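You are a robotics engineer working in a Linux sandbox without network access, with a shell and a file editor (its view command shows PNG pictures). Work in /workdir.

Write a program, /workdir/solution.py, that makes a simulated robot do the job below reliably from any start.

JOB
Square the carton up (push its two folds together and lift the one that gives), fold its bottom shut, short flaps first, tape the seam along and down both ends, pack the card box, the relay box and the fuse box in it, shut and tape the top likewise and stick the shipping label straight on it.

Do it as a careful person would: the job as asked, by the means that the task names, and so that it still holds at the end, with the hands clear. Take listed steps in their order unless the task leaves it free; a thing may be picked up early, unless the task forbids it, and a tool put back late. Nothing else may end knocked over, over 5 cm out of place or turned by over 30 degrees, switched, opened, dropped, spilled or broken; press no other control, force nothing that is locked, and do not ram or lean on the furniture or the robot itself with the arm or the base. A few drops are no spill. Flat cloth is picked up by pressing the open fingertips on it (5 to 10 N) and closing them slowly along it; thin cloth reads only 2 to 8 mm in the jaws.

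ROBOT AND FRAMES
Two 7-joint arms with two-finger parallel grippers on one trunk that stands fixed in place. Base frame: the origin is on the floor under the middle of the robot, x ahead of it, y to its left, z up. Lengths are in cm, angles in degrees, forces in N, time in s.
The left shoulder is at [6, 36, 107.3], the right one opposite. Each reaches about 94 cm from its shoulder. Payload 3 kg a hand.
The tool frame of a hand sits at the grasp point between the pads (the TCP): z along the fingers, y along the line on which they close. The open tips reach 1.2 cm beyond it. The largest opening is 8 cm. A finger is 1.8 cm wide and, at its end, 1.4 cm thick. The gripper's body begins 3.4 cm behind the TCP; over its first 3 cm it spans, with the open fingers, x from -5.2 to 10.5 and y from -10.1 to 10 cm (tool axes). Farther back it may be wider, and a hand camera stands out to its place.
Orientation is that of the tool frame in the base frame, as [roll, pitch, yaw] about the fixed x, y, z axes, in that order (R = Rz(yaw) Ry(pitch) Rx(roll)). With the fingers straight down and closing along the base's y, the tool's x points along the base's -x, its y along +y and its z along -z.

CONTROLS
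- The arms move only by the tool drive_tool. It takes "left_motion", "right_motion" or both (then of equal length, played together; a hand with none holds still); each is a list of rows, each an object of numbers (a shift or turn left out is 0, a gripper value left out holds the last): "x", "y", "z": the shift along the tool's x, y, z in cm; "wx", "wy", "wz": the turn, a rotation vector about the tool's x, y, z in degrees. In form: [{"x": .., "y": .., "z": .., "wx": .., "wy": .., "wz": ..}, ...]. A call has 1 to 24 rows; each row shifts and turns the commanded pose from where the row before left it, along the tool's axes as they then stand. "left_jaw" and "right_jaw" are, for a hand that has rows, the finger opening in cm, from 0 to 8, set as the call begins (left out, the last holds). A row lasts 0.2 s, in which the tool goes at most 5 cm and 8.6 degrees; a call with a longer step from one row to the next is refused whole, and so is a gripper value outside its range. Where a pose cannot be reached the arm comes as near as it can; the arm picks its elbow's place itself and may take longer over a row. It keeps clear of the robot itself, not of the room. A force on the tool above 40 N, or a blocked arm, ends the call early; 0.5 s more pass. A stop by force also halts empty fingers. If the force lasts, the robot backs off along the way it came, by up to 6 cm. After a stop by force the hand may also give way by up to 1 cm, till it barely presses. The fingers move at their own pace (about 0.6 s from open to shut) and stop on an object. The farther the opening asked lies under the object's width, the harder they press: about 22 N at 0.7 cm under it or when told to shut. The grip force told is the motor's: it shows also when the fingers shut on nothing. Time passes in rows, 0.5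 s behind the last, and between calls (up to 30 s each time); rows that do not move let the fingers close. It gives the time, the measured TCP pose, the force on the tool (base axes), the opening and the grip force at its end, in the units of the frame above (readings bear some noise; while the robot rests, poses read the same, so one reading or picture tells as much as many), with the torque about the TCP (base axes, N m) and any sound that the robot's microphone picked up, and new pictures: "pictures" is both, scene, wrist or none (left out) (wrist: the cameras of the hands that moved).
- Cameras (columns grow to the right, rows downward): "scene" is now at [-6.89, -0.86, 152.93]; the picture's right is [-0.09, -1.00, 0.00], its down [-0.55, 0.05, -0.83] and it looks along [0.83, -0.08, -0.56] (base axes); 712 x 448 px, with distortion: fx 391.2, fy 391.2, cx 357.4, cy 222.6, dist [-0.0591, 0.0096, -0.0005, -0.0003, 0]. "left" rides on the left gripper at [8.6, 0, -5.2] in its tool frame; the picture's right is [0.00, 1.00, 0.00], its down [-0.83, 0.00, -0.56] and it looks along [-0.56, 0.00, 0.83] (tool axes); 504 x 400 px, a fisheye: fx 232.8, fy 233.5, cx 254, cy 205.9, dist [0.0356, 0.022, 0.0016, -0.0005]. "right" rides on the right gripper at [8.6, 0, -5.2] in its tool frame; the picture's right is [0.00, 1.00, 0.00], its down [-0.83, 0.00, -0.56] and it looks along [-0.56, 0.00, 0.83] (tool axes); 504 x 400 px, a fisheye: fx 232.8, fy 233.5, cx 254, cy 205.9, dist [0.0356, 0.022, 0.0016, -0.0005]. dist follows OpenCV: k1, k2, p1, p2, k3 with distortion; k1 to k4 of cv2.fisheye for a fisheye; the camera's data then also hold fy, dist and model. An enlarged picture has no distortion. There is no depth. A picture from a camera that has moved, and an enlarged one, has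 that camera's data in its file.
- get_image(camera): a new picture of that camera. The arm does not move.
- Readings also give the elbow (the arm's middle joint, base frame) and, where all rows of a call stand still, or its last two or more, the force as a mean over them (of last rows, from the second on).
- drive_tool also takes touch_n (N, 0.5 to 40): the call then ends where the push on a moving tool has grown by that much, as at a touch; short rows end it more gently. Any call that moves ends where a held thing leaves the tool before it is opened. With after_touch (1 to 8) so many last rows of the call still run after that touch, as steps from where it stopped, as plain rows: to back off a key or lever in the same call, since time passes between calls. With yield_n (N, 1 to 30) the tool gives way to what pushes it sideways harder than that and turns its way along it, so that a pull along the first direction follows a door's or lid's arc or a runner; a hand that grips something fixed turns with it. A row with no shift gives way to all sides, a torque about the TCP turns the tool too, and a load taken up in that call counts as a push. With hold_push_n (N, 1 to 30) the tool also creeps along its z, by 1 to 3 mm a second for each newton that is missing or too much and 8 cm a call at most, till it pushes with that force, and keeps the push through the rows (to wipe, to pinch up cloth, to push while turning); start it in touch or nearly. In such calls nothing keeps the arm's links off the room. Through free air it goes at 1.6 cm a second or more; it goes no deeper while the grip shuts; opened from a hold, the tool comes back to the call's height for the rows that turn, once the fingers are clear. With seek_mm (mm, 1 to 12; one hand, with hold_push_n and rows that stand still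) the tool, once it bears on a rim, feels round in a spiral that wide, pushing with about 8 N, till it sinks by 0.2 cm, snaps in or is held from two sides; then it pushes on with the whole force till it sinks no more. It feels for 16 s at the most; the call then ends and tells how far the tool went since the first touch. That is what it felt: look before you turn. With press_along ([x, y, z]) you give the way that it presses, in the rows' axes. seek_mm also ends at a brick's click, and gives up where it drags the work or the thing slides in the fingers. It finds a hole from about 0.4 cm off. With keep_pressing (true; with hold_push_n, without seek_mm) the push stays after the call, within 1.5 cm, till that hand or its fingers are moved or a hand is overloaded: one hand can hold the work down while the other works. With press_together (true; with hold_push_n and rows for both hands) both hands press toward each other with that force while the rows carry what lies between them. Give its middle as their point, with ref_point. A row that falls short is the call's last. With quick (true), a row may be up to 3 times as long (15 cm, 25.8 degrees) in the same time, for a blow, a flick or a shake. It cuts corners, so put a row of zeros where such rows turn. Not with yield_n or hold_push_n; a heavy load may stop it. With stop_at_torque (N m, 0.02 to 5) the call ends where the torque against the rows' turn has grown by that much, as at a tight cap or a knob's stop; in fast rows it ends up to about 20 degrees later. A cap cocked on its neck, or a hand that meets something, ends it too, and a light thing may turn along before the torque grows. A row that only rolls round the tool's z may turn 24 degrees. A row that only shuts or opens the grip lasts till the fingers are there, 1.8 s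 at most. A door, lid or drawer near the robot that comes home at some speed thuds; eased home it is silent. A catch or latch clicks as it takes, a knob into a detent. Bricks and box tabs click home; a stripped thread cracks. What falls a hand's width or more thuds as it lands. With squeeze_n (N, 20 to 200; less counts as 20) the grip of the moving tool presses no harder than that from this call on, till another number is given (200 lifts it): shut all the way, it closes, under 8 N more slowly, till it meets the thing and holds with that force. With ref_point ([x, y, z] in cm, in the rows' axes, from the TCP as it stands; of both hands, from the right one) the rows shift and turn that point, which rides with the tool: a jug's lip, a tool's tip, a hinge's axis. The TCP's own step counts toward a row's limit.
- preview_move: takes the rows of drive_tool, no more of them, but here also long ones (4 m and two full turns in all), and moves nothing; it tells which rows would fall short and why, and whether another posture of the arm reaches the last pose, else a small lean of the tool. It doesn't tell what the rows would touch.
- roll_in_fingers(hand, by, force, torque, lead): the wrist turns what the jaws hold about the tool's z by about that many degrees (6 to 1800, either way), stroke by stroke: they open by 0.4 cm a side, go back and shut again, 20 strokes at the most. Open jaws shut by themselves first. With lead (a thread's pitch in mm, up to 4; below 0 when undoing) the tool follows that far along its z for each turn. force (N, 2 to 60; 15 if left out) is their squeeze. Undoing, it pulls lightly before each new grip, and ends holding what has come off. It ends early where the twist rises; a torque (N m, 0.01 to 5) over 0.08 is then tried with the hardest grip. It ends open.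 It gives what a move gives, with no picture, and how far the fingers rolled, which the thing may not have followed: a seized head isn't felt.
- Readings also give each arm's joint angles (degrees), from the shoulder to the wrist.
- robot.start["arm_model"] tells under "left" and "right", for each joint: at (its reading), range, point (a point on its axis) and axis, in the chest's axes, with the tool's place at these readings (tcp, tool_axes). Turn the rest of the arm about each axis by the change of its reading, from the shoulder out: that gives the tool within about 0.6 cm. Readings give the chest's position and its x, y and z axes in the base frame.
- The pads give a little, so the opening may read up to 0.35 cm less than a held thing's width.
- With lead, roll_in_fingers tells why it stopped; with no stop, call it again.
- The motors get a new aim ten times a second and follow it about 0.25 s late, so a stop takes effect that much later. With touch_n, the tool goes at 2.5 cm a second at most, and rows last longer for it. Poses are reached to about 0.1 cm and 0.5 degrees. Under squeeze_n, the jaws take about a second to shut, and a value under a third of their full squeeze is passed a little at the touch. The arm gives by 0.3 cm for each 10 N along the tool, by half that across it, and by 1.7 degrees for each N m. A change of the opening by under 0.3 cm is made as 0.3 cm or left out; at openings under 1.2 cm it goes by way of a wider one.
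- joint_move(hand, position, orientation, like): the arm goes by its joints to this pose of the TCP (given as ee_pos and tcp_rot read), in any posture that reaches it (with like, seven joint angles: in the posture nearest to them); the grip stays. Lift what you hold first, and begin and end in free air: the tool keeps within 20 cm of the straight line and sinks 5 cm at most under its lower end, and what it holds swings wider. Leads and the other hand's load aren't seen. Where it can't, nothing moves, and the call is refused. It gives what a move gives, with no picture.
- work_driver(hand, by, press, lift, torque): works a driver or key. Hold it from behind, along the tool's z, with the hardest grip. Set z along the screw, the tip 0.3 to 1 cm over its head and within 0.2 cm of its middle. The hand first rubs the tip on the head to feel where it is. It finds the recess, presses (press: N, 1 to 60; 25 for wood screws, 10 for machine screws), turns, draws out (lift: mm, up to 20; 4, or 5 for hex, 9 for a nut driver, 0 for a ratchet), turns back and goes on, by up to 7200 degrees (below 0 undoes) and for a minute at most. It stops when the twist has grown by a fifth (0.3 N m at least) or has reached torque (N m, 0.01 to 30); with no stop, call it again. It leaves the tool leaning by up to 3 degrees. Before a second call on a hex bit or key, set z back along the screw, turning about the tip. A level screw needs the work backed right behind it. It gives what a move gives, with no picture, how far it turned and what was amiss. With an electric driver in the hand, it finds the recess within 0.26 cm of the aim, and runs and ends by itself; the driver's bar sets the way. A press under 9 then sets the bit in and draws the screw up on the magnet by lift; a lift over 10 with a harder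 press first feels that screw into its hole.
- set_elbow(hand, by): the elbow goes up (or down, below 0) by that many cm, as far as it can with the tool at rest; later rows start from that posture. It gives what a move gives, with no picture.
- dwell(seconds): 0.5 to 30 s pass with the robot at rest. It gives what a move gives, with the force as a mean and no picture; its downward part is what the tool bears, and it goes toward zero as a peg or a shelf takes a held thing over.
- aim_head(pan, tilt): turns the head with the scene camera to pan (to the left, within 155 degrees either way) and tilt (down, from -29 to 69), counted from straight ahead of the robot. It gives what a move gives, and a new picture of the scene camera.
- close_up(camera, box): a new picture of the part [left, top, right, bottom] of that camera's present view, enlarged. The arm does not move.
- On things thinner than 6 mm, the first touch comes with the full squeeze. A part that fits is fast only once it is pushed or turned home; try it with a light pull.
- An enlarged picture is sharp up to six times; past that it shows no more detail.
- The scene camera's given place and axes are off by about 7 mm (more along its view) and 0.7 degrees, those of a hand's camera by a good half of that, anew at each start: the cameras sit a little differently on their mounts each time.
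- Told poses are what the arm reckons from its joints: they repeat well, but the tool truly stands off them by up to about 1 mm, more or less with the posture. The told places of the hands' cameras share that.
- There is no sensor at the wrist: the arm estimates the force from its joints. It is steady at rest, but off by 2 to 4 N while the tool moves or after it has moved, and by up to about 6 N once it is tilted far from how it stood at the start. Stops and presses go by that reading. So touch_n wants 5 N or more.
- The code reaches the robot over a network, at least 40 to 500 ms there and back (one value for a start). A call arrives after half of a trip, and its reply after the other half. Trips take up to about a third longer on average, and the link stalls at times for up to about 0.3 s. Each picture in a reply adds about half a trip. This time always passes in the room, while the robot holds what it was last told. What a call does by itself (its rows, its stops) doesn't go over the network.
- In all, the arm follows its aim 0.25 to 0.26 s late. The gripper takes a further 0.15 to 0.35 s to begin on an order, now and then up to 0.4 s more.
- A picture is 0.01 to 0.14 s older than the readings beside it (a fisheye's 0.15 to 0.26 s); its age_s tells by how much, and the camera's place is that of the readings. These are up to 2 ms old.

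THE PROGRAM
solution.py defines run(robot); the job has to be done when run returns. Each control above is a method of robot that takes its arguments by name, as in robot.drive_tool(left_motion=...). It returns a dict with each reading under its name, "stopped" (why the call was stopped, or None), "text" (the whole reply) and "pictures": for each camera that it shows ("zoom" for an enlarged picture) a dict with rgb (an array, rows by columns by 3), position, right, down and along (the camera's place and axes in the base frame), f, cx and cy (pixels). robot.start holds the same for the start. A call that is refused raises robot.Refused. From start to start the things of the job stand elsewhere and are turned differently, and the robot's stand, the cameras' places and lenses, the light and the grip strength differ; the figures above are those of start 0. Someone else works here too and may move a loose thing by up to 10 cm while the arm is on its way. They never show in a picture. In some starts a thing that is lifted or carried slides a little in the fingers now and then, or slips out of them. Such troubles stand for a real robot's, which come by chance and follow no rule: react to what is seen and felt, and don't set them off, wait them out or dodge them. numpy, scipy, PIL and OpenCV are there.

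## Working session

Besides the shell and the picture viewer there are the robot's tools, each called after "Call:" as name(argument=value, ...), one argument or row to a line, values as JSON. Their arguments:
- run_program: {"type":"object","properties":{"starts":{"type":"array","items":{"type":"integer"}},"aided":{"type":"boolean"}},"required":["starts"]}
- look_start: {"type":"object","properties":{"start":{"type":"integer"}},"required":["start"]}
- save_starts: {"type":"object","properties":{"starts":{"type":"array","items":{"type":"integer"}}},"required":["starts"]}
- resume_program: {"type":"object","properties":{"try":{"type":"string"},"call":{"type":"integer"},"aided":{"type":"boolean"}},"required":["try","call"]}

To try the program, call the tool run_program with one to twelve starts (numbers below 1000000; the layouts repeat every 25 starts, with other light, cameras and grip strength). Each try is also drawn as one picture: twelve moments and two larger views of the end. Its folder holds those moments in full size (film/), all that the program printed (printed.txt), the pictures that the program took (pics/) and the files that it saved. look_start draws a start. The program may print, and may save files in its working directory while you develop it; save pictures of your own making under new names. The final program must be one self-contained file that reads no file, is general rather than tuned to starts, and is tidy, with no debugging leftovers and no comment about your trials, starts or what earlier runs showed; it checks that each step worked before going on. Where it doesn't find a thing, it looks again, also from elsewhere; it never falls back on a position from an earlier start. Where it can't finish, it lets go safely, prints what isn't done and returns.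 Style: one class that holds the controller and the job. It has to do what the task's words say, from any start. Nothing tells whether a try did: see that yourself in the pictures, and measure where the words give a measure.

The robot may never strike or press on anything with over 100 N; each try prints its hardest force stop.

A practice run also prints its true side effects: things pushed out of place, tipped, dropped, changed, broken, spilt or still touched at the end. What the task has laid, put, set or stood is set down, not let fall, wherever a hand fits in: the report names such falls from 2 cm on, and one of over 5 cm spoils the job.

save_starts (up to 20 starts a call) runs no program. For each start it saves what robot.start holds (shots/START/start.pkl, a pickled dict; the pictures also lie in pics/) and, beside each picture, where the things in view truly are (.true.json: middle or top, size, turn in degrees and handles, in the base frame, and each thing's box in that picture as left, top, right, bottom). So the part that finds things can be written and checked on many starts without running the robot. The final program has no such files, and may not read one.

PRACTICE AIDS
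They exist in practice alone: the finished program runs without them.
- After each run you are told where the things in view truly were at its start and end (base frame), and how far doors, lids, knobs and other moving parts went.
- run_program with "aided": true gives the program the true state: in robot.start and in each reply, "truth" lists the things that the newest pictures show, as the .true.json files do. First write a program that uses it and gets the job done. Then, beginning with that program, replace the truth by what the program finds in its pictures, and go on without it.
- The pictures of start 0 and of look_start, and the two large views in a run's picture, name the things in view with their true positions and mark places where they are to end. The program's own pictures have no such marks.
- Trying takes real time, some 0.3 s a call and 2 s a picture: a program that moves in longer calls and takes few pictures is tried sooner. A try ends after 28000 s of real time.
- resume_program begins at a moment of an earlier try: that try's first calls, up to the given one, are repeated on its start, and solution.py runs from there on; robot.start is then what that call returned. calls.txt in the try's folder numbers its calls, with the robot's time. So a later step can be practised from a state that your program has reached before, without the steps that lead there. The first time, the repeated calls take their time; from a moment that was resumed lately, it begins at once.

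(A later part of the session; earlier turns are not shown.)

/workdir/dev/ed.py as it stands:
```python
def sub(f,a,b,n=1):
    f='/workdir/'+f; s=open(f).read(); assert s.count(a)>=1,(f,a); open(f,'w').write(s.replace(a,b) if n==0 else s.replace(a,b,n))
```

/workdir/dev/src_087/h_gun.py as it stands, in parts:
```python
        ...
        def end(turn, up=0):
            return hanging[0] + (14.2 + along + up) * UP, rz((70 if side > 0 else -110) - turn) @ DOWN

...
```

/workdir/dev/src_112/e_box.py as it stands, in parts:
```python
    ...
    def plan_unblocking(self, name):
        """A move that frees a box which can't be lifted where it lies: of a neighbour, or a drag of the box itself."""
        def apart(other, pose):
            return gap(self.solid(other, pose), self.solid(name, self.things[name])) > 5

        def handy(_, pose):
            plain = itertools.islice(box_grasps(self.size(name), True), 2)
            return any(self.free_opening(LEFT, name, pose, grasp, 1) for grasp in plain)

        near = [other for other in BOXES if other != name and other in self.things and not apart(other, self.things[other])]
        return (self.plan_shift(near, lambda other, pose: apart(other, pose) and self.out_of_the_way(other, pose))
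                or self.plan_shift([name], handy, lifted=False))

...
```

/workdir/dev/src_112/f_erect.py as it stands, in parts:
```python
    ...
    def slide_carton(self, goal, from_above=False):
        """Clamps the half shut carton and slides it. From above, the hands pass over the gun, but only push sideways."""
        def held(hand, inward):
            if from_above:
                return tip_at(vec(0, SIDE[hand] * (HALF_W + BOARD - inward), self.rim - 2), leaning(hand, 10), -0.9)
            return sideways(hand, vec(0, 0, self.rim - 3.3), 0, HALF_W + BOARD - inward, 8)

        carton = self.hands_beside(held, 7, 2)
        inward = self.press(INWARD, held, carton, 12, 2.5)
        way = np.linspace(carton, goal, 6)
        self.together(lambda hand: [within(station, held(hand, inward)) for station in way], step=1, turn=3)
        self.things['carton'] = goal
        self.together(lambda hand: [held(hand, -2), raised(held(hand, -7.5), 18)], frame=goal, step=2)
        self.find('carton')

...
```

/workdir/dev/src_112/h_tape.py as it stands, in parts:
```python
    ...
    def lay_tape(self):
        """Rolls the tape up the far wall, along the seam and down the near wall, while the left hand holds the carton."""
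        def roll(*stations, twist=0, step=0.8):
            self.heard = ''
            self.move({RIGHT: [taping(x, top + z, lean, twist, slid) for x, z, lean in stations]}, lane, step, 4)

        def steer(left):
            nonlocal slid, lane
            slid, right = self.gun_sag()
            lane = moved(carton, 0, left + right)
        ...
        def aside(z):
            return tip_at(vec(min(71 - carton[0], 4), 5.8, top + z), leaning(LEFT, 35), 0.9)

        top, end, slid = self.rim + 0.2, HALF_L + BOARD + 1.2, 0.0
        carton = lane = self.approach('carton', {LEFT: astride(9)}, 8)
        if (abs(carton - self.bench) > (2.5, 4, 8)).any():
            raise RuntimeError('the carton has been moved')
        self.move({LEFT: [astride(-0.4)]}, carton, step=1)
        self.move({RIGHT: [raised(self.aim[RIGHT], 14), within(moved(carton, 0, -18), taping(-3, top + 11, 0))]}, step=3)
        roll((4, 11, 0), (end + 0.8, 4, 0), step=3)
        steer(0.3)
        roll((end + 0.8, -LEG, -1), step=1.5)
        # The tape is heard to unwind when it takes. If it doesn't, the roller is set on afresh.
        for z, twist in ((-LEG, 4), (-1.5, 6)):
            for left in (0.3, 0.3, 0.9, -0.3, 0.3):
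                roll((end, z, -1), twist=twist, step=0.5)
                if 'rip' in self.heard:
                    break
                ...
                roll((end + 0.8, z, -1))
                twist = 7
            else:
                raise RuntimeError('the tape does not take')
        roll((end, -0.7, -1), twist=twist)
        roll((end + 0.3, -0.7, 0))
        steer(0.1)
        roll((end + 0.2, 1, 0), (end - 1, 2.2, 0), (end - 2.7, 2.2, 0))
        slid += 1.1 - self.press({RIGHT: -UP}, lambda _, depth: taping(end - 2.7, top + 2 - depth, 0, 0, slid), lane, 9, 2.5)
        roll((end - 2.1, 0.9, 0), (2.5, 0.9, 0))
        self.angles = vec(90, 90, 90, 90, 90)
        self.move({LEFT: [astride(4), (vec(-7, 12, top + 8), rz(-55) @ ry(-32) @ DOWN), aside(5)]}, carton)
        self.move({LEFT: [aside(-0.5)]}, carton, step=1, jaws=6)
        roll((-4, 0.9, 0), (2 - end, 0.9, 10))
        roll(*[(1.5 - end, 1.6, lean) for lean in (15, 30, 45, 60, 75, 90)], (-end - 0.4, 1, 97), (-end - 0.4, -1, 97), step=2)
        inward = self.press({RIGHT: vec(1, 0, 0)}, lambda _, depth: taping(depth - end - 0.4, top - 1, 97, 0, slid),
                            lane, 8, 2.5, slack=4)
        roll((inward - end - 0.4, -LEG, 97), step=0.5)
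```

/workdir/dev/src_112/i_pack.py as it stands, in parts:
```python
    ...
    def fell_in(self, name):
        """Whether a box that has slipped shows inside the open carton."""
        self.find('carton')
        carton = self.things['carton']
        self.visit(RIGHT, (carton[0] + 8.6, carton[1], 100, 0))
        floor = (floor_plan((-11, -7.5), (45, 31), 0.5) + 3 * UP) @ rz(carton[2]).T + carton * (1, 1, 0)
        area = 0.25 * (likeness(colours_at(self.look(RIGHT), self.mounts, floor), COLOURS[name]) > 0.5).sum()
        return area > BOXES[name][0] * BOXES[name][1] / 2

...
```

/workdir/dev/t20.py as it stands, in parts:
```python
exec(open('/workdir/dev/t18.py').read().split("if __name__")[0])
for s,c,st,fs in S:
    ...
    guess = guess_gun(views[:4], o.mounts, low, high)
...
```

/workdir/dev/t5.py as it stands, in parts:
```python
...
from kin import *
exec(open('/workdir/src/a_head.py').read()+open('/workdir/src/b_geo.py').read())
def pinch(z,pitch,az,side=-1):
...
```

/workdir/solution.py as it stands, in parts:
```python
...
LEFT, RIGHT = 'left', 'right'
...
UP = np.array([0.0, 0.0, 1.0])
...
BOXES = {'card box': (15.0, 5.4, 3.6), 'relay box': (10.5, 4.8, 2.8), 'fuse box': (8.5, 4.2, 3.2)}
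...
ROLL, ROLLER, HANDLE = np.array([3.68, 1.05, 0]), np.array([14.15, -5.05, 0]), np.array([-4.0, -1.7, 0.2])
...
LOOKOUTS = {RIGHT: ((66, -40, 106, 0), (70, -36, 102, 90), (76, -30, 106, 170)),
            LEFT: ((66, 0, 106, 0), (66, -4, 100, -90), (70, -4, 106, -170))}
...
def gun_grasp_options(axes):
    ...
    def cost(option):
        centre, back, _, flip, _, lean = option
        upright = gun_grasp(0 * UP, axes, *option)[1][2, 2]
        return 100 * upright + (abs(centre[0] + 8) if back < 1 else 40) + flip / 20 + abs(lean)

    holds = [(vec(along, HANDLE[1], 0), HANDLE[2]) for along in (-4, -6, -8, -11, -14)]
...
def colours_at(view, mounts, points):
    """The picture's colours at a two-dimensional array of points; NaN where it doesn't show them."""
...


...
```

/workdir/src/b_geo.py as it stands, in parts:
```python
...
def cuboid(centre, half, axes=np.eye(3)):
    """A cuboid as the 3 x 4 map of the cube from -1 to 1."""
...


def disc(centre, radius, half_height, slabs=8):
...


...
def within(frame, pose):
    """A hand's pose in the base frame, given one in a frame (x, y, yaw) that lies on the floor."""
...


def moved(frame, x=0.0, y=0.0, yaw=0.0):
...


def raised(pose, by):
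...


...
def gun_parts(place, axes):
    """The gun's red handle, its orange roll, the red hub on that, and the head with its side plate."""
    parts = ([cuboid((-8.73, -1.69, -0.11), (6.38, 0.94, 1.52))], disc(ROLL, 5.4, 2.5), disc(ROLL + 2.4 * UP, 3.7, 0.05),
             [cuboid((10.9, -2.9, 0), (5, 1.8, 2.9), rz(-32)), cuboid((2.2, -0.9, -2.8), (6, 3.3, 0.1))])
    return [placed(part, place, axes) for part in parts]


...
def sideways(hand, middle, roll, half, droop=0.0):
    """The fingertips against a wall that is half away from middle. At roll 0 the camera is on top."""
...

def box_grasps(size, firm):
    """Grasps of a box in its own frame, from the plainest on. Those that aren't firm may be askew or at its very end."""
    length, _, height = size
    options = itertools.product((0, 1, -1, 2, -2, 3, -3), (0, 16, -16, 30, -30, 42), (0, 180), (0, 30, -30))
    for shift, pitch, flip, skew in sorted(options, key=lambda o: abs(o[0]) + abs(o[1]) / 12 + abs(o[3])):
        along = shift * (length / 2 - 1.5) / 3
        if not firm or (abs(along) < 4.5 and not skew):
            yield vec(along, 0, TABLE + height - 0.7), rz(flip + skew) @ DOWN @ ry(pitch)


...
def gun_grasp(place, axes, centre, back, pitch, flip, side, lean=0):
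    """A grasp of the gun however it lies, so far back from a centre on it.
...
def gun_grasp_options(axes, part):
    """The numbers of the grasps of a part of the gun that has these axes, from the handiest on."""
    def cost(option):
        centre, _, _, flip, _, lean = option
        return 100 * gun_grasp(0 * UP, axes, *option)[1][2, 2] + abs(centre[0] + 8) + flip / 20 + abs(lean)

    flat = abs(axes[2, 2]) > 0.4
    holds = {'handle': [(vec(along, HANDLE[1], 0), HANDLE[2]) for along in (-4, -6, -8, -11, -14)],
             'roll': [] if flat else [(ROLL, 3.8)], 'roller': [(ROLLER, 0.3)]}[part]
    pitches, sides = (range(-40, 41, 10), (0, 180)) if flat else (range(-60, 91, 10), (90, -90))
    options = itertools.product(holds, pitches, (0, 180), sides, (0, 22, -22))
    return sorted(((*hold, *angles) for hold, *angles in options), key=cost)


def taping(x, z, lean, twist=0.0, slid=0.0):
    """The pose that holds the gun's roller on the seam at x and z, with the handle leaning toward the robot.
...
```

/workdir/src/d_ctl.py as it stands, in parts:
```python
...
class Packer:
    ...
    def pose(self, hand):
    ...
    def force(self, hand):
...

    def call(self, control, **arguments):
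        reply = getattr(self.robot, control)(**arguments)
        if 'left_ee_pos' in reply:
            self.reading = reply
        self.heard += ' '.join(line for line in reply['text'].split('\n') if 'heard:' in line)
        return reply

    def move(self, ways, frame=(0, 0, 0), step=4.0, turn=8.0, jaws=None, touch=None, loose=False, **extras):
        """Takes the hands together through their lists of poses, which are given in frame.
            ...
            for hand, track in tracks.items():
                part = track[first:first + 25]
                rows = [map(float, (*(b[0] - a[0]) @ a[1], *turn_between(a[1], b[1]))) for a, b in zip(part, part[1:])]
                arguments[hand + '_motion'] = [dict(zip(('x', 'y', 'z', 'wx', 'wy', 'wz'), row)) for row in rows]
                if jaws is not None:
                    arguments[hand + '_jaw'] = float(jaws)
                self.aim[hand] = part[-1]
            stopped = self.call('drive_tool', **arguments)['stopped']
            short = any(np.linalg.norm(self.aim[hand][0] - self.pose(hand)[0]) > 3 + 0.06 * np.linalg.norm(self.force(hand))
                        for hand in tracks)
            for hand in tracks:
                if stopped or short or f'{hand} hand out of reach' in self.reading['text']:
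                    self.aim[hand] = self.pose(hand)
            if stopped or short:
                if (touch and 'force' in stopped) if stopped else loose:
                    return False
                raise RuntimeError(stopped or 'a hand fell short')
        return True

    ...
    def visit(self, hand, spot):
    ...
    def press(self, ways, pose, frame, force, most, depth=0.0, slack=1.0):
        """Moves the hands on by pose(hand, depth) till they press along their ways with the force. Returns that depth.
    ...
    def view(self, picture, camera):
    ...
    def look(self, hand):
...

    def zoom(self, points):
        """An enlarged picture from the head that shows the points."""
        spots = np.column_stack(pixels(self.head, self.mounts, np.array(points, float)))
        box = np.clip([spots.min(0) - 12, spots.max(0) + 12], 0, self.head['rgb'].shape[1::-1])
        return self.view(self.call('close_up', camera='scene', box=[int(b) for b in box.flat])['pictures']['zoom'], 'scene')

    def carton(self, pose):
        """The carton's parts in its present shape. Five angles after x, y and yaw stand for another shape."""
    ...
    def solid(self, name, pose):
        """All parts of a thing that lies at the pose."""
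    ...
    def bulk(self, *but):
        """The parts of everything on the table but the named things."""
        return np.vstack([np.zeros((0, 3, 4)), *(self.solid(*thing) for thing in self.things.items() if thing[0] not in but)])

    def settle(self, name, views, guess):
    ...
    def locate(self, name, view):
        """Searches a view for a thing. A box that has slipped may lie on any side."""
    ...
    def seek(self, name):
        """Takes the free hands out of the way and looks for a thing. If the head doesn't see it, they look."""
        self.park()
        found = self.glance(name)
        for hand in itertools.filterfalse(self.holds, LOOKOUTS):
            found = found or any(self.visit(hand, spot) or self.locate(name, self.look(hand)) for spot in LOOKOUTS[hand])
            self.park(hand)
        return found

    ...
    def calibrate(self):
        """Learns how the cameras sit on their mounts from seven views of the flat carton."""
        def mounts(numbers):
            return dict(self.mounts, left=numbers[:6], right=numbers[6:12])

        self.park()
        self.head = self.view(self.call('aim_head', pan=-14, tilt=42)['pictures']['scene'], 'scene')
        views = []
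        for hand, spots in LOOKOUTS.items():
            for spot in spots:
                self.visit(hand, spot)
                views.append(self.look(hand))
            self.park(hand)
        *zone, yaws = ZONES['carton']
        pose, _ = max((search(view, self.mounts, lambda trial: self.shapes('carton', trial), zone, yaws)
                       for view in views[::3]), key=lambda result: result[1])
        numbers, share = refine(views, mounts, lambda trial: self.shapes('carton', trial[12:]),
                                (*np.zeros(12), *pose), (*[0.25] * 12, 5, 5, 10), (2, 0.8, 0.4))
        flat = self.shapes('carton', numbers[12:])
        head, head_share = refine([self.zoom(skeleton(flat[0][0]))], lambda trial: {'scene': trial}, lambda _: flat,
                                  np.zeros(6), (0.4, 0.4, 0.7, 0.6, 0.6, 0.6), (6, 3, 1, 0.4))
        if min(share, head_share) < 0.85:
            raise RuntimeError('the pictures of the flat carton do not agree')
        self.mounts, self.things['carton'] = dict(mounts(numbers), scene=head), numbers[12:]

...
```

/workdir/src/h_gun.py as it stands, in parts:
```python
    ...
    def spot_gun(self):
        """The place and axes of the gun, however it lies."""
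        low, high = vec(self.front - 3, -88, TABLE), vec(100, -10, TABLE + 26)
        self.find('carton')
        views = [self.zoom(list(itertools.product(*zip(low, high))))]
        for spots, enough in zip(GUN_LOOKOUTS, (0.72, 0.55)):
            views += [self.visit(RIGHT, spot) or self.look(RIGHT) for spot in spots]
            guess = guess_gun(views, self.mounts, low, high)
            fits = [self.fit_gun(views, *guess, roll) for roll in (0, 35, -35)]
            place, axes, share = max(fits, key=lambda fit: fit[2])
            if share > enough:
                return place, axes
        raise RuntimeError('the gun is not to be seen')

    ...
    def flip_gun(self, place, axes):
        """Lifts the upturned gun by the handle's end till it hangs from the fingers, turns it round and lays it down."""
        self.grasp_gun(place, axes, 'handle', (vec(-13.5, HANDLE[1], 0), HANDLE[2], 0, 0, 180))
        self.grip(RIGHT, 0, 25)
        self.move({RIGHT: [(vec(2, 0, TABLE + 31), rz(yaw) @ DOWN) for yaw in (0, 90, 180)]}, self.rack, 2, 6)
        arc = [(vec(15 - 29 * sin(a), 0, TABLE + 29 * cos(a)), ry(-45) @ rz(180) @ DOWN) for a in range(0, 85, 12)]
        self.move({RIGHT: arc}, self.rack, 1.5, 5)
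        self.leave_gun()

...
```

```bash
cd /workdir && python3 - <<'E'
exec(open('/workdir/dev/ed.py').read())
sub('src/b_geo.py',"'roller': [(ROLLER, 0.3)]}[part]","'roller': [(ROLLER, back) for back in (0.3, 1, 1.7)]}[part]")
sub('src/b_geo.py',"""        centre, _, _, flip, _, lean = option
        return 100 * gun_grasp(0 * UP, axes, *option)[1][2, 2] + abs(centre[0] + 8) + flip / 20 + abs(lean)
""","""        centre, back, _, flip, _, lean = option
        upright = -gun_grasp(0 * UP, axes, *option)[1][2, 2]
        return abs(centre[0] + 8) + 30 * back + flip / 20 + abs(lean) - 100 * upright
""")
sub('src/b_geo.py',"""    parts = ([cuboid((-8.73, -1.69, -0.11), (6.38, 0.94, 1.52))], disc(ROLL, 5.4, 2.5), disc(ROLL + 2.4 * UP, 3.7, 0.05),
             [cuboid""","""    parts = ([cuboid((-8.73, -1.69, -0.11), (6.38, 0.94, 1.52))],
             disc(ROLL, 5.4, 2.5), disc(ROLL + 2.4 * UP, 3.7, 0.05),
             [cuboid""")
sub('src/b_geo.py',"from the plainest on. Those that aren't firm may be askew or at its very end.","from the plainest on. Unless firm, they may be askew or at its very end.")
sub('src/d_ctl.py',"""            short = any(np.linalg.norm(self.aim[hand][0] - self.pose(hand)[0]) > 3 + 0.06 * np.linalg.norm(self.force(hand))
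                        for hand in tracks)
""","""            short = any(map(self.lags, tracks))
""")
sub('src/d_ctl.py',"""    def call(self, control, **arguments):""","""    def lags(self, hand):
        \"\"\"Whether the hand is farther from its aim than the arm's give explains.\"\"\"
        return np.linalg.norm(self.aim[hand][0] - self.pose(hand)[0]) > 3 + 0.06 * np.linalg.norm(self.force(hand))

    def call(self, control, **arguments):""")
sub('src/d_ctl.py',"""        return self.view(self.call('close_up', camera='scene', box=[int(b) for b in box.flat])['pictures']['zoom'], 'scene')
""","""        reply = self.call('close_up', camera='scene', box=[int(b) for b in box.flat])
        return self.view(reply['pictures']['zoom'], 'scene')
""")
sub('src/d_ctl.py',"""        return np.vstack([np.zeros((0, 3, 4)), *(self.solid(*thing) for thing in self.things.items() if thing[0] not in but)])
""","""        solids = [self.solid(name, pose) for name, pose in self.things.items() if name not in but]
        return np.vstack([np.zeros((0, 3, 4)), *solids])
""")
sub('src/d_ctl.py',"""            found = found or any(self.visit(hand, spot) or self.locate(name, self.look(hand)) for spot in LOOKOUTS[hand])
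""","""            found = found or any(self.locate(name, self.look_from(hand, spot)) for spot in LOOKOUTS[hand])
""")
sub('src/d_ctl.py',"""    def zoom(self, points):""","""    def look_from(self, hand, spot):
        self.visit(hand, spot)
        return self.look(hand)

    def zoom(self, points):""")
sub('src/d_ctl.py',"""            for spot in spots:
                self.visit(hand, spot)
                views.append(self.look(hand))
""","""            views += [self.look_from(hand, spot) for spot in spots]
""")
sub('src/h_gun.py',"views += [self.visit(RIGHT, spot) or self.look(RIGHT) for spot in spots]","views += [self.look_from(RIGHT, spot) for spot in spots]")
sub('src/i_pack.py',"""        self.visit(RIGHT, (carton[0] + 8.6, carton[1], 100, 0))
        floor =""","""        view = self.look_from(RIGHT, (carton[0] + 8.6, carton[1], 100, 0))
        floor =""")
sub('src/i_pack.py',"colours_at(self.look(RIGHT), self.mounts, floor)","colours_at(view, self.mounts, floor)")
sub('src/e_box.py',"""        near = [other for other in BOXES if other != name and other in self.things and not apart(other, self.things[other])]
""","""        near = [other for other in BOXES
                if other != name and other in self.things and not apart(other, self.things[other])]
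""")
sub('src/f_erect.py',"From above, the hands pass over the gun, but only push sideways.","From above, the hands clear the gun but only push sideways.")
sub('src/h_gun.py',"Lifts the upturned gun by the handle's end till it hangs from the fingers, turns it round and lays it down.","Lifts the upturned gun by the handle's end till it hangs, turns it round and lays it down.")
sub('src/h_tape.py',"along the seam and down the near wall, while the left hand holds the carton.","along the seam and down the near wall. The left hand holds the carton.")
sub('src/h_tape.py',"""        self.move({RIGHT: [raised(self.aim[RIGHT], 14), within(moved(carton, 0, -18), taping(-3, top + 11, 0))]}, step=3)
""","""        beside_carton = within(moved(carton, 0, -18), taping(-3, top + 11, 0))
        self.move({RIGHT: [raised(self.aim[RIGHT], 14), beside_carton]}, step=3)
""")
sub('src/h_tape.py',"""        slid += 1.1 - self.press({RIGHT: -UP}, lambda _, depth: taping(end - 2.7, top + 2 - depth, 0, 0, slid), lane, 9, 2.5)
""","""        sunk = self.press({RIGHT: -UP}, lambda _, depth: taping(end - 2.7, top + 2 - depth, 0, 0, slid), lane, 9, 2.5)
        slid += 1.1 - sunk
""")
sub('src/h_tape.py',"""        roll(*[(1.5 - end, 1.6, lean) for lean in (15, 30, 45, 60, 75, 90)], (-end - 0.4, 1, 97), (-end - 0.4, -1, 97), step=2)
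""","""        rearing = [(1.5 - end, 1.6, lean) for lean in range(15, 91, 15)]
        roll(*rearing, (-end - 0.4, 1, 97), (-end - 0.4, -1, 97), step=2)
""")
E
awk 'length>120{print FILENAME":"FNR": "length": "$0}' src/*.py; python3 dev/t20.py; python3 dev/build.py dev && cat dev/x_drops.py >> solution.py && echo "SEED = 2" >> solution.py; python3 -m pyflakes solution.py 2>&1 | head
```

```text
2 279 [ 72.  -31.6  76.9] [   1.    1. -174.] [ 67. -19.  -4.] [('handle', None), ('roll', None), ('roller', None)]
2 279 [ 72.  -31.6  76.9] [   1.    1. -174.] [ 68. -10.  -4.] [('handle', (-14.0, 0, 0, 0, 0)), ('roll', None), ('roller', (14.15, -40, 0, 0, 0))]
4 221 [ 84.4 -37.9  79. ] [ -91.  -22. -160.] [ 67. -20. -10.] [('handle', None), ('roll', None), ('roller', (14.15, -20, 180, 90, 0))]
4 221 [ 84.4 -37.9  79. ] [ -91.  -22. -160.] [ 68. -12. -10.] [('handle', None), ('roll', None), ('roller', (14.15, -20, 180, 90, 0))]
4 250 [ 84.5 -37.9  79. ] [ -91.  -21. -160.] [ 68. -12. -10.] [('handle', None), ('roll', None), ('roller', (14.15, -20, 180, 90, 0))]
4 250 [ 84.5 -37.9  79. ] [ -91.  -21. -160.] [ 70.  -3. -10.] [('handle', None), ('roll', None), ('roller', (14.15, -20, 180, 90, 0))]
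8 207 [ 77.6 -39.7  76.7] [175.  -3.  -9.] [ 67. -20. -10.] [('handle', None), ('roll', None), ('roller', None)]
8 207 [ 77.6 -39.7  76.7] [175.  -3.  -9.] [ 68. -12. -10.] [('handle', (-8.0, 0, 0, 180, 0)), ('roll', None), ('roller', (14.15, 20, 180, 180, 0))]
12 679 [ 69.5 -70.6  77. ] [ 1. -1. 29.] [ 68. -20.  -3.] [('handle', (-8.0, 0, 0, 0, 0)), ('roll', None), ('roller', (14.15, 0, 0, 0, -22))]
12 679 [ 69.5 -70.6  77. ] [ 1. -1. 29.] [ 69. -11.  -3.] [('handle', (-8.0, 0, 0, 0, 0)), ('roll', None), ('roller', (14.15, 0, 0, 0, -22))]
16 308 [ 76.8 -33.5  77. ] [   0.    0. -180.] [ 69. -19.  -9.] [('handle', (-8.0, 0, 0, 0, -22)), ('roll', None), ('roller', None)]
16 308 [ 76.8 -33.5  77. ] [   0.    0. -180.] [ 70. -10.  -9.] [('handle', (-8.0, 0, 0, 0, 0)), ('roll', None), ('roller', (14.15, -40, 0, 0, 0))]
19 294 [ 93.6 -36.7  77. ] [  0.  -0. 134.] [ 67. -20. -13.] [('handle', None), ('roll', None), ('roller', None)]
19 294 [ 93.6 -36.7  77. ] [  0.  -0. 134.] [ 69. -11. -13.] [('handle', None), ('roll', None), ('roller', (14.15, 10, 0, 0, -22))]
1862 lines
python3.13: No module named pyflakes
```

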